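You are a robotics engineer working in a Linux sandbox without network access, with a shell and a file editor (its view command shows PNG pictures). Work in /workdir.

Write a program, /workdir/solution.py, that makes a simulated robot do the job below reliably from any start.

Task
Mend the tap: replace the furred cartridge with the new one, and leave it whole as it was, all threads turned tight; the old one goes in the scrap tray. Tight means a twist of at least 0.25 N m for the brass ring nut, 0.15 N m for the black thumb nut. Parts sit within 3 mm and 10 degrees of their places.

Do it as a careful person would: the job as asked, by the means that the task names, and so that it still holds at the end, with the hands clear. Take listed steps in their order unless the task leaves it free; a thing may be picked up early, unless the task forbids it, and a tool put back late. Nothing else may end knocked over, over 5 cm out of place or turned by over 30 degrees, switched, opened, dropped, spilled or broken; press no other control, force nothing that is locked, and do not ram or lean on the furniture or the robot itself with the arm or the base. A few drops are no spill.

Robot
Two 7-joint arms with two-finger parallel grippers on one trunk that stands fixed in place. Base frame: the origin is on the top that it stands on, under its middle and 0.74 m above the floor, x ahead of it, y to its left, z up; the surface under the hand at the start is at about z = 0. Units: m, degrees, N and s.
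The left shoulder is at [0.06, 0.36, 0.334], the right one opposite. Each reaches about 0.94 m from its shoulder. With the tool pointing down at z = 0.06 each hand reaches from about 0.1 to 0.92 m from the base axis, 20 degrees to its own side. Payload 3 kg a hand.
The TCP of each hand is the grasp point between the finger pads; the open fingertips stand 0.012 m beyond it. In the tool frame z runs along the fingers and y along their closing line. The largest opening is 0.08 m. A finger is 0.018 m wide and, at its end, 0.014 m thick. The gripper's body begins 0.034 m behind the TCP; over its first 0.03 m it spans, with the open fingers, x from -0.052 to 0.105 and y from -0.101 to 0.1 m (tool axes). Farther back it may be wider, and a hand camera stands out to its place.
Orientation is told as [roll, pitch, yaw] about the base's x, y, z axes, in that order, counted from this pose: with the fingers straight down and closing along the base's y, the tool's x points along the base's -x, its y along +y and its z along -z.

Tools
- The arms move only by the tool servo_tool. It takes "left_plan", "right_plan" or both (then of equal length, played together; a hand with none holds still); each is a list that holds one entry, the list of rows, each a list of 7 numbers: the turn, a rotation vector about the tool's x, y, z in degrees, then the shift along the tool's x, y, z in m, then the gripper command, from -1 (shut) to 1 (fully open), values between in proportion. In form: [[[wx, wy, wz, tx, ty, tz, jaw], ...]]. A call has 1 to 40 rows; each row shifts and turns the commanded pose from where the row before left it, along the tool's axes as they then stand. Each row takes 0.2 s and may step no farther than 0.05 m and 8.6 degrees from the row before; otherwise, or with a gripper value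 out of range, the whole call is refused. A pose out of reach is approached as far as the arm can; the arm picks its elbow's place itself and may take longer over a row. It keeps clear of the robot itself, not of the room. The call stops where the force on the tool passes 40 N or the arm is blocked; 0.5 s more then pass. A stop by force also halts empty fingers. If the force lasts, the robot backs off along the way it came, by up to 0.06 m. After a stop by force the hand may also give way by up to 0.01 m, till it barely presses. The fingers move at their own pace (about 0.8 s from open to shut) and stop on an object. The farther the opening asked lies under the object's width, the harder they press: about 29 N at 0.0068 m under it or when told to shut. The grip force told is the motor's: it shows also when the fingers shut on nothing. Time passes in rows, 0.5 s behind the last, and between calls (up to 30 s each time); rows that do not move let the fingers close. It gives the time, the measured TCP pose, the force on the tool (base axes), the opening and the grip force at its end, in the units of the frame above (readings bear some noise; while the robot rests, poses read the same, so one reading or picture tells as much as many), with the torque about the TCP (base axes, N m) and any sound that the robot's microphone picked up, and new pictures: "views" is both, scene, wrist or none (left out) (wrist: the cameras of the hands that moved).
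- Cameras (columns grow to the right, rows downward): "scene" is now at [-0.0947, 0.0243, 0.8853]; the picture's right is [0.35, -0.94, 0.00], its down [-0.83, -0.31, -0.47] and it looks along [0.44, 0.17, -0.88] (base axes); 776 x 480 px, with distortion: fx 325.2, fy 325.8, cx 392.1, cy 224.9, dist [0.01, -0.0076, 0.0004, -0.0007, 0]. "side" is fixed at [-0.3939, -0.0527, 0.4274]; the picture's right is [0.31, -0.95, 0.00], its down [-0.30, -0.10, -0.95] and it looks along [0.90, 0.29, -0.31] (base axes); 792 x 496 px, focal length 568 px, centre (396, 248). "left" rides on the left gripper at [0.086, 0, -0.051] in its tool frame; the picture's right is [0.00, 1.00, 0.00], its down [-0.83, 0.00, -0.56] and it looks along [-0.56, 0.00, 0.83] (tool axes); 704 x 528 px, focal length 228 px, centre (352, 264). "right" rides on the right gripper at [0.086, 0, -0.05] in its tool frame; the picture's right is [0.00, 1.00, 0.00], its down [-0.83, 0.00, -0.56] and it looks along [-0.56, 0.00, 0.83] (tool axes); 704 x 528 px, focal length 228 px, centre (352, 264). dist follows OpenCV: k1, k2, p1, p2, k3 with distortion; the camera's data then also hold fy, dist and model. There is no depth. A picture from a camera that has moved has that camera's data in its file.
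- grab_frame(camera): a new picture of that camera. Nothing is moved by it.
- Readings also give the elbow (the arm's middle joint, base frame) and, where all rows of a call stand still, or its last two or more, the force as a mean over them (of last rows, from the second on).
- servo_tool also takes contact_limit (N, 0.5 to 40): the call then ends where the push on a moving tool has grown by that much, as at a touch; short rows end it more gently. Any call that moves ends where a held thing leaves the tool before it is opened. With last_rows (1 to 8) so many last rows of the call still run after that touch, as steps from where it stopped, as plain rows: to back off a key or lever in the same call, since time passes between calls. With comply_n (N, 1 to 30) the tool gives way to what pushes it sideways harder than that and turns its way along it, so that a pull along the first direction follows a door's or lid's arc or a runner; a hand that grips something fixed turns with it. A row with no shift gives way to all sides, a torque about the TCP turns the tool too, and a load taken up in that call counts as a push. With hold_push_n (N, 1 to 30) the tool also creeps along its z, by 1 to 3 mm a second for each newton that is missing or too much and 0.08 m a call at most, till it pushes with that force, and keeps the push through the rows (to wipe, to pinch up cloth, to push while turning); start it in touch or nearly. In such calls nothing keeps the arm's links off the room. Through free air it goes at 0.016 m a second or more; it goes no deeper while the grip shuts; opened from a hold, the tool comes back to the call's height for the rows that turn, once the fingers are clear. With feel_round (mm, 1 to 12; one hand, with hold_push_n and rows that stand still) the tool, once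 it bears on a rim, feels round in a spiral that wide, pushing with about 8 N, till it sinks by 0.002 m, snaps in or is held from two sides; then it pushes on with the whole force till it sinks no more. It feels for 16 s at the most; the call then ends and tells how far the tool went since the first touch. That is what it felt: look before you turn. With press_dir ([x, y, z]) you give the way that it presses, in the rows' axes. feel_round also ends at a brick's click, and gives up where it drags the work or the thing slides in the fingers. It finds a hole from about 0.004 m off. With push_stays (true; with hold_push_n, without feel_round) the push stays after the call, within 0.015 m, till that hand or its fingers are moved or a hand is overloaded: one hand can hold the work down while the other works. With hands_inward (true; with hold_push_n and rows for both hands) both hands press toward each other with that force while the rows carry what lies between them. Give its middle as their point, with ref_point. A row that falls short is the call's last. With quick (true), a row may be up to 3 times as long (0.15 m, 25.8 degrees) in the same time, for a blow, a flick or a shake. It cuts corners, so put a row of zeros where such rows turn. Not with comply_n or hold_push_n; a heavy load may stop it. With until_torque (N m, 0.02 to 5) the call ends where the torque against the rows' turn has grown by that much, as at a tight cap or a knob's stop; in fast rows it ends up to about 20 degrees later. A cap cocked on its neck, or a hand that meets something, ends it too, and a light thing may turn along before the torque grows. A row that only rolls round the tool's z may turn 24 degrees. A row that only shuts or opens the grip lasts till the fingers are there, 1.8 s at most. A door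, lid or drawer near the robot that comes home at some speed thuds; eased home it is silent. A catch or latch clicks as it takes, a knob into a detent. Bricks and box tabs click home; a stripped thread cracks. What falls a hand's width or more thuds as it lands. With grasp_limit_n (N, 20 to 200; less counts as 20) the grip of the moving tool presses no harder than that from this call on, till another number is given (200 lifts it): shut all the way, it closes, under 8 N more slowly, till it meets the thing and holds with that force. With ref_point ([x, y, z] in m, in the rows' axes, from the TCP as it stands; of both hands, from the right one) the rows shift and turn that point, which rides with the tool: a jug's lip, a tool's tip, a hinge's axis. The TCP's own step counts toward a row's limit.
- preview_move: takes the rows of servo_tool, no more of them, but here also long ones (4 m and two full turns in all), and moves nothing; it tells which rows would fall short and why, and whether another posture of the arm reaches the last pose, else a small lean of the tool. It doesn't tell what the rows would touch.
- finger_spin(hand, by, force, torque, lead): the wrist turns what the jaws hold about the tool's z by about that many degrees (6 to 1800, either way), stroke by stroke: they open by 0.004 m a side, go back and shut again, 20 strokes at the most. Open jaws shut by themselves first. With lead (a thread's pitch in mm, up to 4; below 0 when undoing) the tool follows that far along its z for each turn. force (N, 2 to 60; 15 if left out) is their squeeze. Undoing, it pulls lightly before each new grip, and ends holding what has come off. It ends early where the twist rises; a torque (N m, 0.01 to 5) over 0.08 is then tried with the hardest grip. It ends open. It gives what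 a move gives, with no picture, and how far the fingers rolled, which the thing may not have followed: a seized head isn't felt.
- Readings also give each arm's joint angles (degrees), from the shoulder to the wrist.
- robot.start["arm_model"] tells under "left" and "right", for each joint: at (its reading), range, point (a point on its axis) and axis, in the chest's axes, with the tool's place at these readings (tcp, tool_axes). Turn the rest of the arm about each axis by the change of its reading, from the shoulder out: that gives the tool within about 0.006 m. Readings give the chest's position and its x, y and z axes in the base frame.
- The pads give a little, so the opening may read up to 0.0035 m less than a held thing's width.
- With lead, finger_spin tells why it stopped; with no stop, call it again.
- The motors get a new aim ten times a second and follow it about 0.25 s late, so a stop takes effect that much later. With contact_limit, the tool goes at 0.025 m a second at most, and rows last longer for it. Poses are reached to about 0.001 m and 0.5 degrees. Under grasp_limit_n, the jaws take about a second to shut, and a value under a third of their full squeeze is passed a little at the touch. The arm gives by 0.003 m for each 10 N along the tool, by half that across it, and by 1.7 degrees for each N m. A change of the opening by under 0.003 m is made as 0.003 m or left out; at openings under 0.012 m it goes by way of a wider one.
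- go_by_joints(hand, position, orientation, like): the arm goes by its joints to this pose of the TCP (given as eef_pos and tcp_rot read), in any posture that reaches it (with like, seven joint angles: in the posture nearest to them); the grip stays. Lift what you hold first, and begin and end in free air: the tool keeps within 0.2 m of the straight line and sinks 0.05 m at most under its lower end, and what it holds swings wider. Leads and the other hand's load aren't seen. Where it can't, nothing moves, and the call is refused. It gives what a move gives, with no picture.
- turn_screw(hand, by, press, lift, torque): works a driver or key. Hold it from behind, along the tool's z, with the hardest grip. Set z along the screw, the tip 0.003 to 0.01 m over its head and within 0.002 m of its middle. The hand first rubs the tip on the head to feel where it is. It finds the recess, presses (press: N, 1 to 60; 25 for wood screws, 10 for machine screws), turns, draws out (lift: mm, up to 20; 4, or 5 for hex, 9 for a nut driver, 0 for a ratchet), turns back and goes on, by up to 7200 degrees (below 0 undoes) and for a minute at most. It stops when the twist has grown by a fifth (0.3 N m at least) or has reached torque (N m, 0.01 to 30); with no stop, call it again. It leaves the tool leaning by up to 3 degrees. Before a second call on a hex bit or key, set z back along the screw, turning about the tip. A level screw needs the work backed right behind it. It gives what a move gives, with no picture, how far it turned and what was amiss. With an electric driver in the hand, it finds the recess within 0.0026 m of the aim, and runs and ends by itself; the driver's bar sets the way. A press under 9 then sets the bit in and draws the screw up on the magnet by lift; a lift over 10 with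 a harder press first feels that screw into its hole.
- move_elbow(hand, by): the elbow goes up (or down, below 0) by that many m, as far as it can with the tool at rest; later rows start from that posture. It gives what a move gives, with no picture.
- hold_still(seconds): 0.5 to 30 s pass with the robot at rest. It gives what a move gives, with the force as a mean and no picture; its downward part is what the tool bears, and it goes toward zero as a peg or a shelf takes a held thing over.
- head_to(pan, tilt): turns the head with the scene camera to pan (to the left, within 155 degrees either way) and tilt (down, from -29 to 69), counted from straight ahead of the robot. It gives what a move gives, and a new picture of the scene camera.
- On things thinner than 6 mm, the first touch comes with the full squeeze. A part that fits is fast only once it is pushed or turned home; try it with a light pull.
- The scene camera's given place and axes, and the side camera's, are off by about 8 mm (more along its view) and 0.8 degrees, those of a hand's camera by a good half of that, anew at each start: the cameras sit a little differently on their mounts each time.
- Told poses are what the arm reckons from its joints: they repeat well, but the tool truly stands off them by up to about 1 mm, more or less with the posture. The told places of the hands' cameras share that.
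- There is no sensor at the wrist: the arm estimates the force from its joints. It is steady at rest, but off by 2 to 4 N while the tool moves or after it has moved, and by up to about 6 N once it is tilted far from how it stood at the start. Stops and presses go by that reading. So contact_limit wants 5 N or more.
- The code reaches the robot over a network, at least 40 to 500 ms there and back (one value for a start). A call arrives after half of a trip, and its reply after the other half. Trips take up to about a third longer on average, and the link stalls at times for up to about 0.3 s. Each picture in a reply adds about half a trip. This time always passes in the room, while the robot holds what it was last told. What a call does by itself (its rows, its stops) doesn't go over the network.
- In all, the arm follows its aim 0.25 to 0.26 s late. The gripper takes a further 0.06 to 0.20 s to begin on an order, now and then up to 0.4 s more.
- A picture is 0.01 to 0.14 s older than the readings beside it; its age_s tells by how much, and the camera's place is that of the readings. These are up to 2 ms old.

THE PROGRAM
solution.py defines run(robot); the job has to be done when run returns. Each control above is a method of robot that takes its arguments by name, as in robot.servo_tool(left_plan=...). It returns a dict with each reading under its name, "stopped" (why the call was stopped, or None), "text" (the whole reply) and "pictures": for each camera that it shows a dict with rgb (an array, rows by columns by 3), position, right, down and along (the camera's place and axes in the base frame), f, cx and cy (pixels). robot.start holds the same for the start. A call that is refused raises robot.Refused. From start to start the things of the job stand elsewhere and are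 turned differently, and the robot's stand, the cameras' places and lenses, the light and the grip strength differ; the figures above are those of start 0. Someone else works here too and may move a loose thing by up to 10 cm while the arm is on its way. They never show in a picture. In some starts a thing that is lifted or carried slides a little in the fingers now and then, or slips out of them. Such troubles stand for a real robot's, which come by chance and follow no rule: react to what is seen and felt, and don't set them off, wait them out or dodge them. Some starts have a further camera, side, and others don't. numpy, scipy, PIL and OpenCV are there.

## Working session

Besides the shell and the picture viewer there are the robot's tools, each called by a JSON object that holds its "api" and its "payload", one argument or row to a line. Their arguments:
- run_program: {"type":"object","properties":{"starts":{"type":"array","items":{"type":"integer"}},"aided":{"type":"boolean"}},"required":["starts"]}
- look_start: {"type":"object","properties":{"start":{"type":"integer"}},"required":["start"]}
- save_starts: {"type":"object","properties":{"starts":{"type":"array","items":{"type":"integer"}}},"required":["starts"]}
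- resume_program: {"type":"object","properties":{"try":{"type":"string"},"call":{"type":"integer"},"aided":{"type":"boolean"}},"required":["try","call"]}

Start 0 reads:
t: 0.0
left_eef_pos: [0.4374, 0.5098, 0.3342]
left_tcp_rot: [0.0, -0.1, 0.0]
left_contact_force: [0.0, 0.0, 0.1]
left_ft_torque: [0.0, 0.01, 0.0]
left_finger_gap: 0.08
left_finger_force: 0.0
left_joint angles: [-21.1, -24.8, -0.6, 143.9, -0.2, 60.9, -21.4]
left_elbow: [0.0059, 0.3399, 0.6551]
right_eef_pos: [0.5768, 0.0426, 0.3974]
right_tcp_rot: [0.0, 0.1, 0.0]
right_contact_force: [0.0, 0.0, -0.1]
right_ft_torque: [0.0, 0.0, 0.01]
right_finger_gap: 0.08
right_finger_force: 0.1
right_joint angles: [35.5, 17.7, 2.9, 85.2, -0.9, 77.2, 38.5]
right_elbow: [0.2001, -0.2549, 0.61]
chest position: [0.0002, -0.0001, 0.3341]
chest axes: [[1.0, -0.0002, 0.0], [0.0002, 1.0, 0.0], [0.0, 0.0, 1.0]]
head pan, tilt: [20.4, 61.7]
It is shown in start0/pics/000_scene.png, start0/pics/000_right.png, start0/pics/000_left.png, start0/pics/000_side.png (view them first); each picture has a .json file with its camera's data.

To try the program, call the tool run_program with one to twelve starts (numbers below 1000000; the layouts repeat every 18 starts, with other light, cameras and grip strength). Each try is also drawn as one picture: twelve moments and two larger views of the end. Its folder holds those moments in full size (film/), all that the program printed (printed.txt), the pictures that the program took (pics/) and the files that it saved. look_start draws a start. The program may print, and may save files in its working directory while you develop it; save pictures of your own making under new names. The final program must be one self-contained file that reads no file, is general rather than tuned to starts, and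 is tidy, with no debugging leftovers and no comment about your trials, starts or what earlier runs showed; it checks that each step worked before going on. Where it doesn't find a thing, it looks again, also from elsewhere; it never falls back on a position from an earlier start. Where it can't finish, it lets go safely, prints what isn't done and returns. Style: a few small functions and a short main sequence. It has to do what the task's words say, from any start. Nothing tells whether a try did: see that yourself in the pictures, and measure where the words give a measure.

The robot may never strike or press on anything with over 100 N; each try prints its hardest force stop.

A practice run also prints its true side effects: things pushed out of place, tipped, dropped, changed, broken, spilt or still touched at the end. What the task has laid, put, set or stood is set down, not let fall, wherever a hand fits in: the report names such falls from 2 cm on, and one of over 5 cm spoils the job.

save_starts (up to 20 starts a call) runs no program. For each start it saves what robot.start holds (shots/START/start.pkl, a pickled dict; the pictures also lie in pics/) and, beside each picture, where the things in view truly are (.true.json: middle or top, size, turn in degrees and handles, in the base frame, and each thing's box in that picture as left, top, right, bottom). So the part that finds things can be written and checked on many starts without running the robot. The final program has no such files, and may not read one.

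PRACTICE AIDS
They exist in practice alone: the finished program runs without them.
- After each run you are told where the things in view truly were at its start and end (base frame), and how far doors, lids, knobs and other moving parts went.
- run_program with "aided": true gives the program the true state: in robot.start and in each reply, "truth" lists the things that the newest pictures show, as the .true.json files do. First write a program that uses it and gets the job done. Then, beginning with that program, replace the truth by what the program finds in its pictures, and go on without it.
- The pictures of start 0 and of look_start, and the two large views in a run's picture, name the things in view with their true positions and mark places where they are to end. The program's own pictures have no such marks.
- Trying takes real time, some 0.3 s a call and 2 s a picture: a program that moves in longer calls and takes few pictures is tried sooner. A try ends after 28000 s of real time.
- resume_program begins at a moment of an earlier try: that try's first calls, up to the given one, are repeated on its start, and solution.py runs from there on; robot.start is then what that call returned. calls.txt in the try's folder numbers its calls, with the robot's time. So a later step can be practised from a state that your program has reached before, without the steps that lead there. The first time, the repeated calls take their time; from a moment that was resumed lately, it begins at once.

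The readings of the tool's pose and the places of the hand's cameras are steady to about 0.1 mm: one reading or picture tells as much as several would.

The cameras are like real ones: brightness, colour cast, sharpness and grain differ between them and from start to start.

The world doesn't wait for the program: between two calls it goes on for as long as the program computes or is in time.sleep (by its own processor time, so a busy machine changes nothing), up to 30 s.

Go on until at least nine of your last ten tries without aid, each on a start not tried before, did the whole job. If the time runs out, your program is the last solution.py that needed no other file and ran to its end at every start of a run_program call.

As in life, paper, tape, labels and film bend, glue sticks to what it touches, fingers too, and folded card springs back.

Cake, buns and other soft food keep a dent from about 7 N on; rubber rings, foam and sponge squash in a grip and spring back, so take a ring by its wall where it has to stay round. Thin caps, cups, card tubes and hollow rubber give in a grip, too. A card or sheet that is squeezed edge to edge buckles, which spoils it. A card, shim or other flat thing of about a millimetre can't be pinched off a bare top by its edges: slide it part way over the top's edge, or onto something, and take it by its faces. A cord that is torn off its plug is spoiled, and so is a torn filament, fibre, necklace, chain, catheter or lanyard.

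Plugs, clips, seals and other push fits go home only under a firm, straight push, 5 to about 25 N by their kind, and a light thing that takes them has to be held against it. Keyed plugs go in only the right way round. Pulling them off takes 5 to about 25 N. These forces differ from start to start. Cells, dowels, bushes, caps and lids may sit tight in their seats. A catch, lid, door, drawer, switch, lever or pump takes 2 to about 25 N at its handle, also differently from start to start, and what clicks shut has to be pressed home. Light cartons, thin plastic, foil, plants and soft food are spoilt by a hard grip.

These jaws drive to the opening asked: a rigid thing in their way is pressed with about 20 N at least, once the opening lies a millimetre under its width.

```bash
cd /workdir; ls -laR . | head -50; cat start0/pics/*.json; nproc; python3 -c "import cv2, scipy, numpy; print(cv2.__version__, scipy.__version__, numpy.__version__)"
```

```text
.:
total 16
drwxr-xr-x  4 agent agent 4096 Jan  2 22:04 .
drwxr-xr-x 22 root  root  4096 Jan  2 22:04 ..
drwxr-xr-x  2 agent agent 4096 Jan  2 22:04 pics
drwxr-xr-x  3 agent agent 4096 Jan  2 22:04 start0

./pics:
total 8
drwxr-xr-x 2 agent agent 4096 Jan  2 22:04 .
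drwxr-xr-x 4 agent agent 4096 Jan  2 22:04 ..

./start0:
total 12
drwxr-xr-x 3 agent agent 4096 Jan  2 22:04 .
drwxr-xr-x 4 agent agent 4096 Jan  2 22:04 ..
drwxr-xr-x 2 agent agent 4096 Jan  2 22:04 pics

./start0/pics:
total 1948
drwxr-xr-x 2 agent agent   4096 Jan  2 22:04 .
drwxr-xr-x 3 agent agent   4096 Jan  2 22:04 ..
-rw-r--r-- 1 agent agent    193 Jan  1  1970 000_left.json
-rw-r--r-- 1 agent agent 539319 Jan  1  1970 000_left.png
-rw-r--r-- 1 agent agent    194 Jan  1  1970 000_right.json
-rw-r--r-- 1 agent agent 386037 Jan  1  1970 000_right.png
-rw-r--r-- 1 agent agent    276 Jan  1  1970 000_scene.json
-rw-r--r-- 1 agent agent 472762 Jan  1  1970 000_scene.png
-rw-r--r-- 1 agent agent    200 Jan  1  1970 000_side.json
-rw-r--r-- 1 agent agent 564757 Jan  1  1970 000_side.png
{"position": [0.351, 0.5103, 0.384], "right": [-0.0009, 1.0, 0.0003], "down": [0.8262, 0.0006, 0.5634], "along": [0.5634, 0.0007, -0.8262], "f": 228.1, "cx": 352.0, "cy": 264.0, "age_s": 0.032}{"position": [0.4914, 0.0424, 0.4483], "right": [-0.0001, 1.0, -0.0001], "down": [0.8275, 0.0001, 0.5614], "along": [0.5614, -0.0, -0.8275], "f": 228.1, "cx": 352.0, "cy": 264.0, "age_s": 0.051}{"position": [-0.0947, 0.0243, 0.8853], "right": [0.3487, -0.9372, 0.0], "down": [-0.8253, -0.3071, -0.4739], "along": [0.4441, 0.1652, -0.8806], "f": 325.2, "cx": 392.1, "cy": 224.9, "fy": 325.8, "dist": [0.01, -0.0076, 0.0004, -0.0007, 0], "model": "radial", "age_s": 0.039}{"position": [-0.3939, -0.0527, 0.4274], "right": [0.3089, -0.9511, 0.0], "down": [-0.2979, -0.0967, -0.9497], "along": [0.9033, 0.2933, -0.3132], "f": 568.2, "cx": 396.0, "cy": 248.0, "age_s": 0.088}2
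4.12.0 1.16.1 2.3.5
```

View /workdir/start0/pics/000_scene.png

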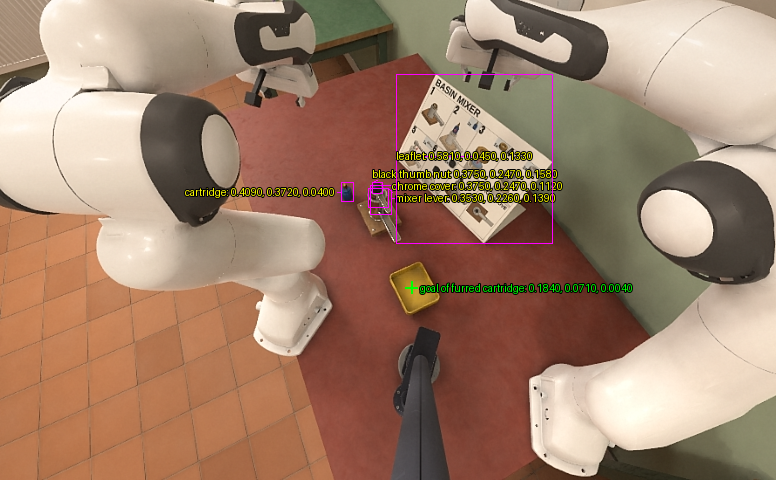

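View /workdir/start0/pics/000_right.png

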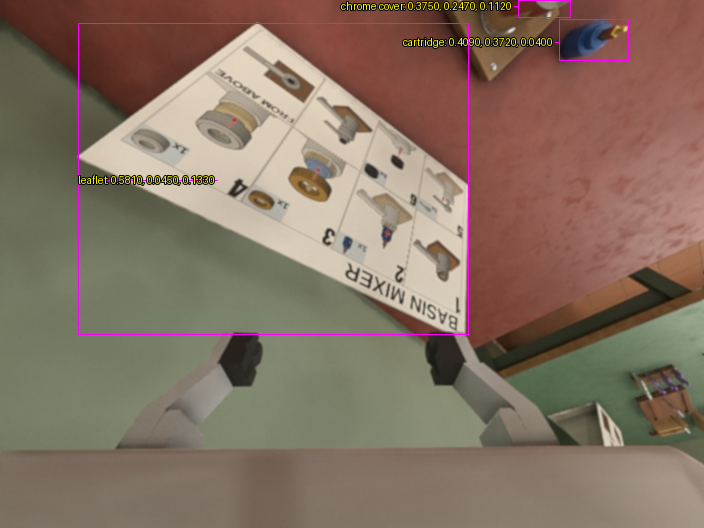

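View /workdir/start0/pics/000_left.png

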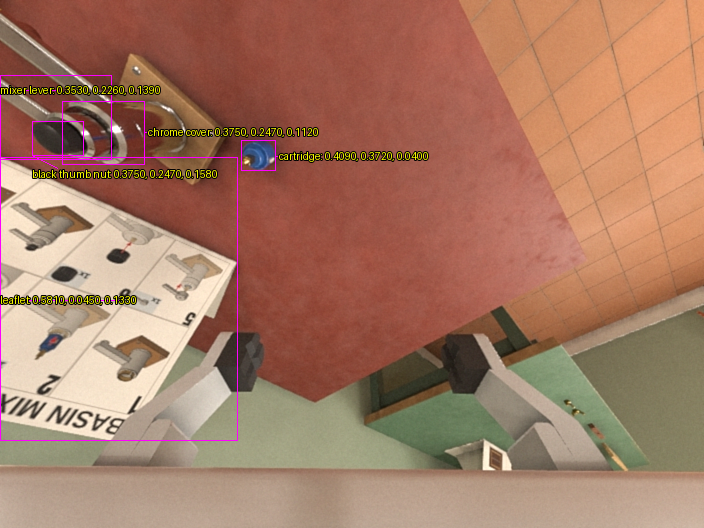

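View /workdir/start0/pics/000_side.png

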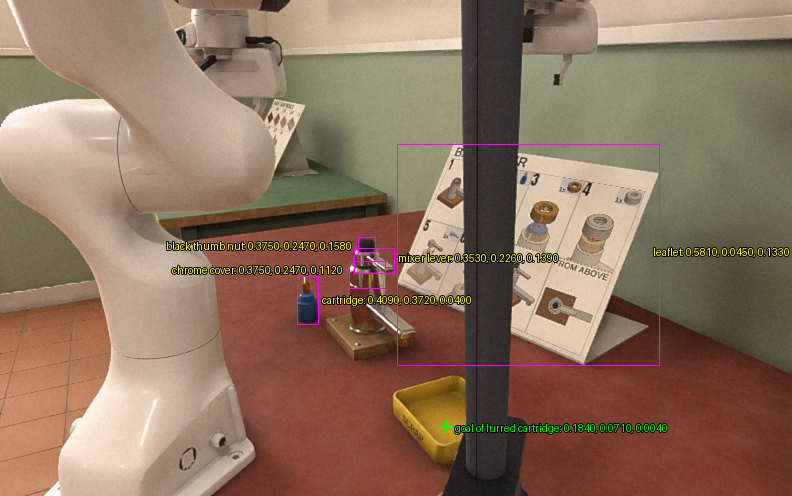

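{"api": "save_starts", "payload": {
  "starts": [0,1,2,3,4,5,6,7,8,9,10,11,12,13,14,15,16,17]
}}

```text
shots/0: start.pkl, pics/000_scene.true.json, pics/000_right.true.json, pics/000_left.true.json, pics/000_side.true.json
shots/1: start.pkl, pics/000_scene.true.json, pics/000_right.true.json, pics/000_left.true.json, pics/000_side.true.json
shots/2: start.pkl, pics/000_scene.true.json, pics/000_right.true.json, pics/000_left.true.json, pics/000_side.true.json
shots/3: start.pkl, pics/000_scene.true.json, pics/000_right.true.json, pics/000_left.true.json, pics/000_side.true.json
shots/4: start.pkl, pics/000_scene.true.json, pics/000_right.true.json, pics/000_left.true.json, pics/000_side.true.json
shots/5: start.pkl, pics/000_scene.true.json, pics/000_right.true.json, pics/000_left.true.json, pics/000_side.true.json
shots/6: start.pkl, pics/000_scene.true.json, pics/000_right.true.json, pics/000_left.true.json, pics/000_side.true.json
shots/7: start.pkl, pics/000_scene.true.json, pics/000_right.true.json, pics/000_left.true.json, pics/000_side.true.json
shots/8: start.pkl, pics/000_scene.true.json, pics/000_right.true.json, pics/000_left.true.json, pics/000_side.true.json
shots/9: start.pkl, pics/000_scene.true.json, pics/000_right.true.json, pics/000_left.true.json, pics/000_side.true.json
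shots/10: start.pkl, pics/000_scene.true.json, pics/000_right.true.json, pics/000_left.true.json, pics/000_side.true.json
shots/11: start.pkl, pics/000_scene.true.json, pics/000_right.true.json, pics/000_left.true.json, pics/000_side.true.json
shots/12: start.pkl, pics/000_scene.true.json, pics/000_right.true.json, pics/000_left.true.json, pics/000_side.true.json
shots/13: start.pkl, pics/000_scene.true.json, pics/000_right.true.json, pics/000_left.true.json, pics/000_side.true.json
shots/14: start.pkl, pics/000_scene.true.json, pics/000_right.true.json, pics/000_left.true.json, pics/000_side.true.json
shots/15: start.pkl, pics/000_scene.true.json, pics/000_right.true.json, pics/000_left.true.json, pics/000_side.true.json
shots/16: start.pkl, pics/000_scene.true.json, pics/000_right.true.json, pics/000_left.true.json, pics/000_side.true.json
shots/17: start.pkl, pics/000_scene.true.json, pics/000_right.true.json, pics/000_left.true.json, pics/000_side.true.json
```

```bash
cd /workdir; ls shots/0 shots/0/pics; cat shots/0/pics/*.true.json; echo; python3 -c "
import pickle
d=pickle.load(open('shots/0/start.pkl','rb'))
for k,v in d.items():
    if k=='pictures':
        for c,p in v.items(): print(c,{a:(b if a!='rgb' else b.shape) for a,b in p.items()})
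    else: print(k,v)
"
```

```text
shots/0:
pics
start.pkl

shots/0/pics:
000_left.json
000_left.png
000_left.true.json
000_right.json
000_right.png
000_right.true.json
000_scene.json
000_scene.png
000_scene.true.json
000_side.json
000_side.png
000_side.true.json
{"time_s": 0.0, "things": [{"name": "cartridge", "centre": [0.409, 0.372, 0.04], "size": [0.035, 0.038, 0.079], "yaw": 160.0, "tilt": 0, "foot_top_z": [0.0, 0.079], "box": [241, 140, 275, 170]}, {"name": "mixer lever", "centre": [0.353, 0.226, 0.139], "size": [0.099, 0.038, 0.021], "yaw": -135.0, "tilt": 0, "foot_top_z": [0.129, 0.15], "box": [0, 75, 111, 159]}, {"name": "chrome cover", "centre": [0.375, 0.247, 0.112], "size": [0.055, 0.055, 0.028], "yaw": -135.0, "tilt": 0, "foot_top_z": [0.098, 0.126], "box": [62, 101, 144, 164]}, {"name": "black thumb nut", "centre": [0.375, 0.247, 0.158], "size": [0.025, 0.025, 0.017], "yaw": -135.0, "tilt": 0, "foot_top_z": [0.15, 0.167], "box": [32, 121, 83, 155]}, {"name": "mixer scrap", "top": [0.184, 0.071, 0.004], "size": [0.114, 0.094], "yaw": -135.0}, {"name": "leaflet", "centre": [0.581, 0.045, 0.133], "size": [0.42, 0.193, 0.265], "yaw": -122.0, "tilt": 0, "foot_top_z": [0.0, 0.265], "box": [0, 157, 237, 440]}]}{"time_s": 0.0, "things": [{"name": "cartridge", "centre": [0.409, 0.372, 0.04], "size": [0.035, 0.038, 0.079], "yaw": 160.0, "tilt": 0, "foot_top_z": [0.0, 0.079], "box": [559, 19, 628, 60]}, {"name": "mixer lever", "centre": [0.353, 0.226, 0.139], "size": [0.099, 0.038, 0.021], "yaw": -135.0, "tilt": 0, "foot_top_z": [0.129, 0.15]}, {"name": "chrome cover", "centre": [0.375, 0.247, 0.112], "size": [0.055, 0.055, 0.028], "yaw": -135.0, "tilt": 0, "foot_top_z": [0.098, 0.126], "box": [518, 0, 570, 17]}, {"name": "black thumb nut", "centre": [0.375, 0.247, 0.158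], "size": [0.025, 0.025, 0.017], "yaw": -135.0, "tilt": 0, "foot_top_z": [0.15, 0.167]}, {"name": "mixer scrap", "top": [0.184, 0.071, 0.004], "size": [0.114, 0.094], "yaw": -135.0}, {"name": "leaflet", "centre": [0.581, 0.045, 0.133], "size": [0.42, 0.193, 0.265], "yaw": -122.0, "tilt": 0, "foot_top_z": [0.0, 0.265], "box": [78, 23, 468, 334]}]}{"time_s": 0.0, "things": [{"name": "cartridge", "centre": [0.409, 0.372, 0.04], "size": [0.035, 0.038, 0.079], "yaw": 160.0, "tilt": 0, "foot_top_z": [0.0, 0.079], "box": [341, 182, 353, 201]}, {"name": "mixer lever", "centre": [0.353, 0.226, 0.139], "size": [0.099, 0.038, 0.021], "yaw": -135.0, "tilt": 0, "foot_top_z": [0.129, 0.15], "box": [370, 185, 391, 214]}, {"name": "chrome cover", "centre": [0.375, 0.247, 0.112], "size": [0.055, 0.055, 0.028], "yaw": -135.0, "tilt": 0, "foot_top_z": [0.098, 0.126], "box": [368, 188, 388, 207]}, {"name": "black thumb nut", "centre": [0.375, 0.247, 0.158], "size": [0.025, 0.025, 0.017], "yaw": -135.0, "tilt": 0, "foot_top_z": [0.15, 0.167], "box": [372, 182, 382, 193]}, {"name": "mixer scrap", "top": [0.184, 0.071, 0.004], "size": [0.114, 0.094], "yaw": -135.0}, {"name": "leaflet", "centre": [0.581, 0.045, 0.133], "size": [0.42, 0.193, 0.265], "yaw": -122.0, "tilt": 0, "foot_top_z": [0.0, 0.265], "box": [396, 74, 552, 243]}]}{"time_s": 0.0, "things": [{"name": "cartridge", "centre": [0.409, 0.372, 0.04], "size": [0.035, 0.038, 0.079], "yaw": 160.0, "tilt": 0, "foot_top_z": [0.0, 0.079], "box": [297, 276, 318, 324]}, {"name": "mixer lever", "centre": [0.353, 0.226, 0.139], "size": [0.099, 0.038, 0.021], "yaw": -135.0, "tilt": 0, "foot_top_z": [0.129, 0.15], "box": [354, 248, 394, 273]}, {"name": "chrome cover", "centre": [0.375, 0.247, 0.112], "size": [0.055, 0.055, 0.028], "yaw": -135.0,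 "tilt": 0, "foot_top_z": [0.098, 0.126], "box": [349, 261, 385, 288]}, {"name": "black thumb nut", "centre": [0.375, 0.247, 0.158], "size": [0.025, 0.025, 0.017], "yaw": -135.0, "tilt": 0, "foot_top_z": [0.15, 0.167], "box": [358, 237, 375, 252]}, {"name": "mixer scrap", "top": [0.184, 0.071, 0.004], "size": [0.114, 0.094], "yaw": -135.0}, {"name": "leaflet", "centre": [0.581, 0.045, 0.133], "size": [0.42, 0.193, 0.265], "yaw": -122.0, "tilt": 0, "foot_top_z": [0.0, 0.265], "box": [397, 144, 659, 365]}]}
stopped None
text t: 0.0
left_eef_pos: [0.4374, 0.5098, 0.3342]
left_tcp_rot: [0.0, -0.1, 0.0]
left_contact_force: [0.0, 0.0, 0.1]
left_ft_torque: [0.0, 0.01, 0.0]
left_finger_gap: 0.08
left_finger_force: 0.0
left_joint angles: [-21.1, -24.8, -0.6, 143.9, -0.2, 60.9, -21.4]
left_elbow: [0.0059, 0.3399, 0.6551]
right_eef_pos: [0.5768, 0.0426, 0.3974]
right_tcp_rot: [0.0, 0.1, 0.0]
right_contact_force: [0.0, 0.0, -0.1]
right_ft_torque: [0.0, 0.0, 0.01]
right_finger_gap: 0.08
right_finger_force: 0.1
right_joint angles: [35.5, 17.7, 2.9, 85.2, -0.9, 77.2, 38.5]
right_elbow: [0.2001, -0.2549, 0.61]
chest position: [0.0002, -0.0001, 0.3341]
chest axes: [[1.0, -0.0002, 0.0], [0.0002, 1.0, 0.0], [0.0, 0.0, 1.0]]
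head pan, tilt: [20.4, 61.7]
t 0.0
left_eef_pos [0.4374, 0.5098, 0.3342]
left_tcp_rot [0.0, -0.1, 0.0]
left_contact_force [0.0, 0.0, 0.1]
left_ft_torque [0.0, 0.01, 0.0]
left_finger_gap 0.08
left_finger_force 0.0
left_joint angles [-21.1, -24.8, -0.6, 143.9, -0.2, 60.9, -21.4]
left_elbow [0.0059, 0.3399, 0.6551]
right_eef_pos [0.5768, 0.0426, 0.3974]
right_tcp_rot [0.0, 0.1, 0.0]
right_contact_force [0.0, 0.0, -0.1]
right_ft_torque [0.0, 0.0, 0.01]
right_finger_gap 0.08
right_finger_force 0.1
right_joint angles [35.5, 17.7, 2.9, 85.2, -0.9, 77.2, 38.5]
right_elbow [0.2001, -0.2549, 0.61]
chest position [0.0002, -0.0001, 0.3341]
chest axes [[1.0, -0.0002, 0.0], [0.0002, 1.0, 0.0], [0.0, 0.0, 1.0]]
head pan, tilt [20.4, 61.7]
scene {'position': array([-0.0947,  0.0243,  0.8853]), 'right': array([ 0.3487, -0.9372,  0.    ]), 'down': array([-0.8253, -0.3071, -0.4739]), 'along': array([ 0.4441,  0.1652, -0.8806]), 'f': 325.2, 'cx': 392.1, 'cy': 224.9, 'fy': 325.8, 'dist': array([ 0.01  , -0.0076,  0.0004, -0.0007,  0.    ]), 'model': 'radial', 'age_s': 0.039, 'rgb': (480, 776, 3)}
right {'position': array([0.4914, 0.0424, 0.4483]), 'right': array([-1.e-04,  1.e+00, -1.e-04]), 'down': array([8.275e-01, 1.000e-04, 5.614e-01]), 'along': array([ 0.5614, -0.    , -0.8275]), 'f': 228.1, 'cx': 352.0, 'cy': 264.0, 'age_s': 0.051, 'rgb': (528, 704, 3)}
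left {'position': array([0.351 , 0.5103, 0.384 ]), 'right': array([-9.e-04,  1.e+00,  3.e-04]), 'down': array([8.262e-01, 6.000e-04, 5.634e-01]), 'along': array([ 5.634e-01,  7.000e-04, -8.262e-01]), 'f': 228.1, 'cx': 352.0, 'cy': 264.0, 'age_s': 0.032, 'rgb': (528, 704, 3)}
side {'position': array([-0.3939, -0.0527,  0.4274]), 'right': array([ 0.3089, -0.9511,  0.    ]), 'down': array([-0.2979, -0.0967, -0.9497]), 'along': array([ 0.9033,  0.2933, -0.3132]), 'f': 568.2, 'cx': 396.0, 'cy': 248.0, 'age_s': 0.088, 'rgb': (496, 792, 3)}
arm_model {'left': {'at': [-21.06, -24.83, -0.58, 143.86, -0.24, 60.92, -21.42], 'range': [[-164.0, 164.0], [-99.0, 99.0], [-164.0, 164.0], [6.0, 174.0], [-164.0, 164.0], [-33.0, 179.0], [-209.0, 119.0]], 'point': [[0.06, 0.36, 0.0], [0.06, 0.36, 0.0], [-0.0639, 0.3123, 0.2868], [0.0057, 0.34, 0.3215], [0.3553, 0.4778, 0.2073], [0.3553, 0.4778, 0.2073], [0.4374, 0.51, 0.1004]], 'axis': [[0.0, 0.0, -1.0], [-0.3593, 0.9332, 0.0], [0.392, 0.1509, -0.9075], [-0.3679, 0.9299, -0.0043], [-0.8139, -0.3197, 0.4852], [-0.366, 0.9306, -0.0006], [-0.0011, 0.0002, 1.0]], 'slides': [False, False, False, False, False, False, False], 'tcp': [0.4375, 0.5099, 0.0004], 'tool_axes': [[-1.0, -0.0008, -0.0011], [-0.0008, 1.0, -0.0002], [0.0011, -0.0002, -1.0]]}, 'right': {'at': [35.52, 17.71, 2.87, 85.22, -0.88, 77.17, 38.47], 'range': [[-164.0, 164.0], [-99.0, 99.0], [-164.0, 164.0], [6.0, 174.0], [-164.0, 164.0], [-33.0, 179.0], [-209.0, 119.0]], 'point': [[0.06, -0.36, 0.0], [0.06, -0.36, 0.0], [0.1382, -0.3042, 0.3011], [0.1997, -0.2552, 0.276], [0.508, -0.0119, 0.2707], [0.508, -0.0119, 0.2707], [0.5768, 0.0427, 0.1636]], 'axis': [[0.0, 0.0, 1.0], [-0.5811, 0.8139, 0.0], [0.2475, 0.1767, 0.9526], [-0.6191, 0.7851, 0.0152], [0.7633, 0.6062, -0.2233], [-0.6219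, 0.7831, 0.0003], [-0.0012, -0.0006, -1.0]], 'slides': [False, False, False, False, False, False, False], 'tcp': [0.5767, 0.0427, 0.0636], 'tool_axes': [[-1.0, 0.0003, 0.0012], [0.0003, 1.0, -0.0006], [-0.0012, -0.0006, -1.0]]}}
```

```bash
cd /workdir; python3 -c "
import pickle,json,glob
import numpy as np
for s in range(18):
    d=pickle.load(open(f'shots/{s}/start.pkl','rb'))
    th={}
    for f in glob.glob(f'shots/{s}/pics/*.true.json'):
        for t in json.load(open(f))['things']: th[t['name']]=t
    print(s,[k for k in d if k in('side',)],'L',d['left_eef_pos'],d['left_tcp_rot'],'R',d['right_eef_pos'],d['right_tcp_rot'],d['head pan, tilt'],d['scene']['position'],d['chest position'])
    for n,t in th.items():
        print('     ',n,t.get('centre',t.get('top')),t['size'],t['yaw'],t.get('foot_top_z'))
"
```

```text
Traceback (most recent call last):
  File "<string>", line 9, in <module>
    print(s,[k for k in d if k in('side',)],'L',d['left_eef_pos'],d['left_tcp_rot'],'R',d['right_eef_pos'],d['right_tcp_rot'],d['head pan, tilt'],d['scene']['position'],d['chest position'])
                                                                                                                                                  ~^^^^^^^^^
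KeyError: 'scene'
```

```bash
cd /workdir; python3 -c "
import pickle,cv2
import numpy as np
ims=[]
for s in range(18):
    d=pickle.load(open(f'shots/{s}/start.pkl','rb'))
    im=cv2.resize(d['scene']['rgb'][:,:,::-1],(640,396))
    im=im.copy()
    cv2.putText(im,str(s),(10,30),0,1,(255,255,0),2)
    ims.append(im)
for k in range(2):
    cv2.imwrite(f'pics/scenes{k}.png',np.vstack([np.hstack(ims[k*9+i*3:k*9+i*3+3]) for i in range(3)]))
"
```

```text
Traceback (most recent call last):
  File "<string>", line 7, in <module>
    im=cv2.resize(d['scene']['rgb'][:,:,::-1],(640,396))
                  ~^^^^^^^^^
KeyError: 'scene'
```

```bash
cd /workdir; python3 -c "
import pickle,json,glob
import numpy as np
for s in range(18):
    d=pickle.load(open(f'shots/{s}/start.pkl','rb'))
    th={}
    for f in glob.glob(f'shots/{s}/pics/*.true.json'):
        for t in json.load(open(f))['things']: th[t['name']]=t
    P=d['pictures']
    print(s,[k for k in P if k in('side',)],'L',d['left_eef_pos'],d['left_tcp_rot'],'R',d['right_eef_pos'],d['right_tcp_rot'],d['head pan, tilt'],P['scene']['position'],d['chest position'],P['left']['f'],P['right']['f'])
    for n,t in th.items():
        print('     ',n,t.get('centre',t.get('top')),t['size'],t['yaw'],t.get('foot_top_z'))
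"
```

```text
0 ['side'] L [0.4374, 0.5098, 0.3342] [0.0, -0.1, 0.0] R [0.5768, 0.0426, 0.3974] [0.0, 0.1, 0.0] [20.4, 61.7] [-0.0947  0.0243  0.8853] [0.0002, -0.0001, 0.3341] 228.1 228.1
      cartridge [0.409, 0.372, 0.04] [0.035, 0.038, 0.079] 160.0 [0.0, 0.079]
      mixer lever [0.353, 0.226, 0.139] [0.099, 0.038, 0.021] -135.0 [0.129, 0.15]
      chrome cover [0.375, 0.247, 0.112] [0.055, 0.055, 0.028] -135.0 [0.098, 0.126]
      black thumb nut [0.375, 0.247, 0.158] [0.025, 0.025, 0.017] -135.0 [0.15, 0.167]
      mixer scrap [0.184, 0.071, 0.004] [0.114, 0.094] -135.0 None
      leaflet [0.581, 0.045, 0.133] [0.42, 0.193, 0.265] -122.0 [0.0, 0.265]
1 ['side'] L [0.4148, 0.4303, 0.3565] [0.1, 0.1, -0.1] R [0.5634, 0.0287, 0.3767] [0.0, 0.0, 0.0] [21.2, 63.5] [-0.0973  0.0243  0.8833] [-0.0001, -0.0001, 0.334] 228.1 228.1
      cartridge [0.425, 0.401, 0.04] [0.035, 0.038, 0.079] 69.0 [0.0, 0.079]
      mixer lever [0.353, 0.226, 0.139] [0.099, 0.038, 0.021] -135.0 [0.129, 0.15]
      chrome cover [0.375, 0.247, 0.112] [0.055, 0.055, 0.028] -135.0 [0.098, 0.126]
      black thumb nut [0.375, 0.247, 0.158] [0.025, 0.025, 0.017] -135.0 [0.15, 0.167]
      mixer scrap [0.184, 0.071, 0.004] [0.114, 0.094] -135.0 None
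      leaflet [0.588, 0.072, 0.133] [0.42, 0.193, 0.265] -152.0 [0.0, 0.265]
2 ['side'] L [0.4307, 0.468, 0.4299] [0.0, 0.0, 0.0] R [0.4837, 0.0359, 0.4233] [0.1, 0.0, 0.0] [7.8, 65.1] [-0.0957  0.0089  0.8814] [0.0001, 0.0, 0.3339] 228.1 228.1
      cartridge [0.474, 0.271, 0.04] [0.035, 0.038, 0.079] 94.0 [0.0, 0.079]
      mixer lever [0.353, 0.226, 0.139] [0.099, 0.038, 0.021] -135.0 [0.129, 0.15]
      chrome cover [0.375, 0.247, 0.112] [0.055, 0.055, 0.028] -135.0 [0.098, 0.126]
      black thumb nut [0.375, 0.247, 0.158] [0.025, 0.025, 0.017] -135.0 [0.15, 0.167]
      mixer scrap [0.184, 0.071, 0.004] [0.114, 0.094] -135.0 None
      leaflet [0.607, -0.009, 0.133] [0.42, 0.193, 0.265] -132.0 [0.0, 0.265]
3 ['side'] L [0.481, -0.0611, 0.3496] [0.0, 0.0, -0.1] R [0.3793, -0.5308, 0.4144] [-0.1, -0.1, 0.0] [-22.5, 56.9] [-0.09   -0.029   0.8915] [-0.0, -0.0, 0.334] 228.1 228.1
      cartridge [0.423, -0.129, 0.04] [0.035, 0.038, 0.079] -19.0 [0.0, 0.079]
      mixer lever [0.34, -0.212, 0.139] [0.099, 0.038, 0.021] -45.0 [0.129, 0.15]
      chrome cover [0.318, -0.191, 0.112] [0.055, 0.055, 0.028] -45.0 [0.098, 0.126]
      black thumb nut [0.318, -0.191, 0.158] [0.025, 0.025, 0.017] -45.0 [0.15, 0.167]
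      mixer scrap [0.495, -0.382, 0.004] [0.114, 0.094] -45.0 None
      leaflet [0.632, -0.051, 0.133] [0.42, 0.193, 0.265] -52.0 [0.0, 0.265]
      scrap tray [0.495, -0.382, 0.015] [0.12, 0.1, 0.03] -45.0 [0.0, 0.03]
4 ['side'] L [0.3694, 0.4093, 0.415] [0.0, 0.0, 0.0] R [0.5658, 0.0985, 0.3288] [0.0, 0.0, -0.1] [2.6, 57.6] [-0.0852  0.0034  0.8905] [-0.0, 0.0, 0.3341] 228.1 228.1
      cartridge [0.353, 0.143, 0.04] [0.035, 0.038, 0.079] 32.0 [0.0, 0.079]
      mixer lever [0.353, 0.226, 0.139] [0.099, 0.038, 0.021] -135.0 [0.129, 0.15]
      chrome cover [0.375, 0.247, 0.112] [0.055, 0.055, 0.028] -135.0 [0.098, 0.126]
      black thumb nut [0.375, 0.247, 0.158] [0.025, 0.025, 0.017] -135.0 [0.15, 0.167]
      mixer scrap [0.184, 0.071, 0.004] [0.114, 0.094] -135.0 None
      leaflet [0.616, 0.125, 0.133] [0.42, 0.193, 0.265] -128.0 [0.0, 0.265]
5 ['side'] L [0.3641, 0.468, 0.4287] [0.1, 0.0, -0.1] R [0.5511, 0.099, 0.3344] [0.0, 0.0, 0.0] [14.1, 65.0] [-0.0969  0.0159  0.8815] [-0.0002, 0.0, 0.334] 228.1 228.1
      cartridge [0.202, 0.253, 0.04] [0.035, 0.038, 0.079] -47.0 [0.0, 0.079]
      mixer lever [0.353, 0.226, 0.139] [0.099, 0.038, 0.021] -135.0 [0.129, 0.15]
      chrome cover [0.375, 0.247, 0.112] [0.055, 0.055, 0.028] -135.0 [0.098, 0.126]
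      black thumb nut [0.375, 0.247, 0.158] [0.025, 0.025, 0.017] -135.0 [0.15, 0.167]
      mixer scrap [0.184, 0.071, 0.004] [0.114, 0.094] -135.0 None
      leaflet [0.637, 0.13, 0.133] [0.42, 0.193, 0.265] -148.0 [0.0, 0.265]
6 ['side'] L [0.5509, -0.1051, 0.3835] [0.0, 0.0, 0.0] R [0.3784, -0.5617, 0.3561] [0.0, 0.1, 0.0] [-32.2, 63.0] [-0.1026 -0.0362  0.8838] [-0.0, 0.0, 0.3342] 228.1 228.1
      cartridge [0.166, -0.071, 0.04] [0.035, 0.038, 0.079] 124.0 [0.0, 0.079]
      mixer lever [0.34, -0.212, 0.139] [0.099, 0.038, 0.021] -45.0 [0.129, 0.15]
      chrome cover [0.318, -0.191, 0.112] [0.055, 0.055, 0.028] -45.0 [0.098, 0.126]
      black thumb nut [0.318, -0.191, 0.158] [0.025, 0.025, 0.017] -45.0 [0.15, 0.167]
      mixer scrap [0.495, -0.382, 0.004] [0.114, 0.094] -45.0 None
      leaflet [0.582, -0.022, 0.133] [0.42, 0.193, 0.265] -26.0 [0.0, 0.265]
      scrap tray [0.495, -0.382, 0.015] [0.12, 0.1, 0.03] -45.0 [0.0, 0.03]
7 ['side'] L [0.3598, 0.5088, 0.4352] [0.0, 0.0, 0.0] R [0.5938, 0.0751, 0.3301] [0.0, 0.0, 0.0] [30.0, 64.0] [-0.1024  0.0333  0.8826] [-0.0001, -0.0, 0.3342] 228.1 228.1
      cartridge [0.304, 0.49, 0.04] [0.035, 0.038, 0.079] 7.0 [0.0, 0.079]
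      mixer lever [0.353, 0.226, 0.139] [0.099, 0.038, 0.021] -135.0 [0.129, 0.15]
      chrome cover [0.375, 0.247, 0.112] [0.055, 0.055, 0.028] -135.0 [0.098, 0.126]
      black thumb nut [0.375, 0.247, 0.158] [0.025, 0.025, 0.017] -135.0 [0.15, 0.167]
      mixer scrap [0.184, 0.071, 0.004] [0.114, 0.094] -135.0 None
      leaflet [0.558, 0.044, 0.133] [0.42, 0.193, 0.265] -153.0 [0.0, 0.265]
8 ['side'] L [0.4783, -0.085, 0.4311] [0.0, 0.0, 0.1] R [0.4089, -0.4791, 0.3877] [0.0, 0.0, -0.1] [-34.9, 61.8] [-0.103  -0.0398  0.8852] [-0.0002, -0.0, 0.334] 228.1 228.1
      cartridge [0.265, -0.092, 0.04] [0.035, 0.038, 0.079] 12.0 [0.0, 0.079]
      mixer lever [0.34, -0.212, 0.139] [0.099, 0.038, 0.021] -45.0 [0.129, 0.15]
      chrome cover [0.318, -0.191, 0.112] [0.055, 0.055, 0.028] -45.0 [0.098, 0.126]
      black thumb nut [0.318, -0.191, 0.158] [0.025, 0.025, 0.017] -45.0 [0.15, 0.167]
      mixer scrap [0.495, -0.382, 0.004] [0.114, 0.094] -45.0 None
      leaflet [0.581, -0.022, 0.133] [0.42, 0.193, 0.265] -30.0 [0.0, 0.265]
      scrap tray [0.495, -0.382, 0.015] [0.12, 0.1, 0.03] -45.0 [0.0, 0.03]
9 ['side'] L [0.4627, 0.4867, 0.359] [0.0, 0.0, 0.0] R [0.4812, 0.0633, 0.367] [0.0, 0.0, -0.1] [5.3, 66.6] [-0.0974  0.0058  0.8797] [-0.0, -0.0002, 0.3339] 228.1 228.1
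      cartridge [0.47, 0.339, 0.04] [0.035, 0.038, 0.079] 40.0 [0.0, 0.079]
      mixer lever [0.353, 0.226, 0.139] [0.099, 0.038, 0.021] -135.0 [0.129, 0.15]
      chrome cover [0.375, 0.247, 0.112] [0.055, 0.055, 0.028] -135.0 [0.098, 0.126]
      black thumb nut [0.375, 0.247, 0.158] [0.025, 0.025, 0.017] -135.0 [0.15, 0.167]
      mixer scrap [0.184, 0.071, 0.004] [0.114, 0.094] -135.0 None
      leaflet [0.494, -0.022, 0.133] [0.42, 0.193, 0.265] -128.0 [0.0, 0.265]
10 ['side'] L [0.4801, -0.0691, 0.4097] [0.0, 0.0, 0.0] R [0.404, -0.4351, 0.401] [0.0, 0.0, 0.0] [-28.7, 59.2] [-0.096  -0.0351  0.8886] [0.0001, -0.0002, 0.3342] 228.1 228.1
      cartridge [0.22, -0.266, 0.04] [0.035, 0.038, 0.079] -53.0 [0.0, 0.079]
      mixer lever [0.34, -0.212, 0.139] [0.099, 0.038, 0.021] -45.0 [0.129, 0.15]
      chrome cover [0.318, -0.191, 0.112] [0.055, 0.055, 0.028] -45.0 [0.098, 0.126]
      black thumb nut [0.318, -0.191, 0.158] [0.025, 0.025, 0.017] -45.0 [0.15, 0.167]
      mixer scrap [0.495, -0.382, 0.004] [0.114, 0.094] -45.0 None
      leaflet [0.592, -0.084, 0.133] [0.42, 0.193, 0.265] -27.0 [0.0, 0.265]
      scrap tray [0.495, -0.382, 0.015] [0.12, 0.1, 0.03] -45.0 [0.0, 0.03]
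11 ['side'] L [0.38, 0.4105, 0.4039] [0.0, 0.1, 0.0] R [0.4852, 0.0103, 0.3838] [0.0, 0.0, 0.0] [12.9, 64.2] [-0.0955  0.0147  0.8824] [-0.0001, 0.0, 0.334] 228.1 228.1
      cartridge [0.511, 0.407, 0.04] [0.035, 0.038, 0.079] 29.0 [0.0, 0.079]
      mixer lever [0.353, 0.226, 0.139] [0.099, 0.038, 0.021] -135.0 [0.129, 0.15]
      chrome cover [0.375, 0.247, 0.112] [0.055, 0.055, 0.028] -135.0 [0.098, 0.126]
      black thumb nut [0.375, 0.247, 0.158] [0.025, 0.025, 0.017] -135.0 [0.15, 0.167]
      mixer scrap [0.184, 0.071, 0.004] [0.114, 0.094] -135.0 None
      leaflet [0.606, 0.057, 0.133] [0.42, 0.193, 0.265] -140.0 [0.0, 0.265]
12 ['side'] L [0.4389, 0.5086, 0.327] [0.0, 0.0, 0.0] R [0.4803, 0.0673, 0.3927] [0.0, 0.0, 0.0] [41.1, 58.3] [-0.1042  0.0487  0.8897] [-0.0001, 0.0, 0.3341] 228.1 228.1
      cartridge [0.433, 0.15, 0.04] [0.035, 0.038, 0.079] -156.0 [0.0, 0.079]
      mixer lever [0.353, 0.226, 0.139] [0.099, 0.038, 0.021] -135.0 [0.129, 0.15]
      chrome cover [0.375, 0.247, 0.112] [0.055, 0.055, 0.028] -135.0 [0.098, 0.126]
      black thumb nut [0.375, 0.247, 0.158] [0.025, 0.025, 0.017] -135.0 [0.15, 0.167]
      mixer scrap [0.184, 0.071, 0.004] [0.114, 0.094] -135.0 None
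      leaflet [0.676, 0.07, 0.133] [0.42, 0.193, 0.265] -136.0 [0.0, 0.265]
13 ['side'] L [0.4843, -0.026, 0.3691] [0.0, 0.0, 0.3] R [0.4493, -0.5158, 0.387] [0.0, 0.0, 0.0] [-27.1, 63.4] [-0.1001 -0.0308  0.8834] [0.0, 0.0002, 0.334] 228.1 228.1
      cartridge [0.084, -0.163, 0.04] [0.035, 0.038, 0.079] 69.0 [0.0, 0.079]
      mixer lever [0.34, -0.212, 0.139] [0.099, 0.038, 0.021] -45.0 [0.129, 0.15]
      chrome cover [0.318, -0.191, 0.112] [0.055, 0.055, 0.028] -45.0 [0.098, 0.126]
      black thumb nut [0.318, -0.191, 0.158] [0.025, 0.025, 0.017] -45.0 [0.15, 0.167]
      mixer scrap [0.495, -0.382, 0.004] [0.114, 0.094] -45.0 None
      leaflet [0.566, -0.01, 0.133] [0.42, 0.193, 0.265] -61.0 [0.0, 0.265]
      scrap tray [0.495, -0.382, 0.015] [0.12, 0.1, 0.03] -45.0 [0.0, 0.03]
14 ['side'] L [0.4563, 0.4915, 0.3918] [0.0, 0.0, 0.0] R [0.5459, 0.0847, 0.4002] [-0.1, -0.1, 0.0] [30.2, 63.9] [-0.1024  0.0335  0.8827] [-0.0001, -0.0, 0.3339] 228.1 228.1
      cartridge [0.447, 0.387, 0.04] [0.035, 0.038, 0.079] -95.0 [0.0, 0.079]
      mixer lever [0.353, 0.226, 0.139] [0.099, 0.038, 0.021] -135.0 [0.129, 0.15]
      chrome cover [0.375, 0.247, 0.112] [0.055, 0.055, 0.028] -135.0 [0.098, 0.126]
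      black thumb nut [0.375, 0.247, 0.158] [0.025, 0.025, 0.017] -135.0 [0.15, 0.167]
      mixer scrap [0.184, 0.071, 0.004] [0.114, 0.094] -135.0 None
      leaflet [0.581, 0.06, 0.133] [0.42, 0.193, 0.265] -123.0 [0.0, 0.265]
15 ['side'] L [0.513, -0.0289, 0.4259] [0.0, 0.0, 0.0] R [0.3473, -0.4576, 0.3484] [0.0, 0.0, 0.0] [-32.4, 63.7] [-0.1036 -0.0359  0.883 ] [-0.0, -0.0001, 0.3341] 228.1 228.1
      cartridge [0.15, -0.081, 0.04] [0.035, 0.038, 0.079] 14.0 [0.0, 0.079]
      mixer lever [0.34, -0.212, 0.139] [0.099, 0.038, 0.021] -45.0 [0.129, 0.15]
      chrome cover [0.318, -0.191, 0.112] [0.055, 0.055, 0.028] -45.0 [0.098, 0.126]
      black thumb nut [0.318, -0.191, 0.158] [0.025, 0.025, 0.017] -45.0 [0.15, 0.167]
      mixer scrap [0.495, -0.382, 0.004] [0.114, 0.094] -45.0 None
      leaflet [0.625, -0.032, 0.133] [0.42, 0.193, 0.265] -35.0 [0.0, 0.265]
      scrap tray [0.495, -0.382, 0.015] [0.12, 0.1, 0.03] -45.0 [0.0, 0.03]
16 ['side'] L [0.3542, 0.5392, 0.4351] [0.0, 0.0, 0.0] R [0.4781, 0.0804, 0.4026] [0.0, 0.0, 0.0] [24.3, 62.4] [-0.0974  0.0283  0.8845] [0.0, 0.0001, 0.3339] 228.1 228.1
      cartridge [0.341, 0.376, 0.04] [0.035, 0.038, 0.079] 54.0 [0.0, 0.079]
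      mixer lever [0.318, 0.19, 0.139] [0.099, 0.038, 0.021] -135.0 [0.129, 0.15]
      chrome cover [0.339, 0.212, 0.112] [0.055, 0.055, 0.028] -135.0 [0.098, 0.126]
      black thumb nut [0.339, 0.212, 0.158] [0.025, 0.025, 0.017] -135.0 [0.15, 0.167]
      mixer scrap [0.148, 0.035, 0.004] [0.114, 0.094] -135.0 None
      leaflet [0.539, 0.08, 0.133] [0.42, 0.193, 0.265] -148.0 [0.0, 0.265]
17 ['side'] L [0.3533, 0.4892, 0.4292] [0.0, 0.0, 0.0] R [0.4771, 0.0874, 0.4031] [-0.1, 0.1, 0.0] [27.4, 63.8] [-0.1007  0.0307  0.8829] [-0.0002, 0.0001, 0.334] 228.1 228.1
      cartridge [0.559, 0.327, 0.04] [0.035, 0.038, 0.079] 173.0 [0.0, 0.079]
      mixer lever [0.318, 0.19, 0.139] [0.099, 0.038, 0.021] -135.0 [0.129, 0.15]
      chrome cover [0.339, 0.212, 0.112] [0.055, 0.055, 0.028] -135.0 [0.098, 0.126]
      black thumb nut [0.339, 0.212, 0.158] [0.025, 0.025, 0.017] -135.0 [0.15, 0.167]
      mixer scrap [0.148, 0.035, 0.004] [0.114, 0.094] -135.0 None
      leaflet [0.592, -0.053, 0.133] [0.42, 0.193, 0.265] -134.0 [0.0, 0.265]
```

```bash
cd /workdir; python3 -c "
import pickle,cv2
import numpy as np
ims=[]
for s in range(18):
    d=pickle.load(open(f'shots/{s}/start.pkl','rb'))['pictures']
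    im=cv2.resize(d['scene']['rgb'][:,:,::-1],(640,396))
    im=im.copy()
    cv2.putText(im,str(s),(10,30),0,1,(255,255,0),2)
    ims.append(im)
for k in range(2):
    cv2.imwrite(f'pics/scenes{k}.png',np.vstack([np.hstack(ims[k*9+i*3:k*9+i*3+3]) for i in range(3)]))
"
```

```text
(no output)
```

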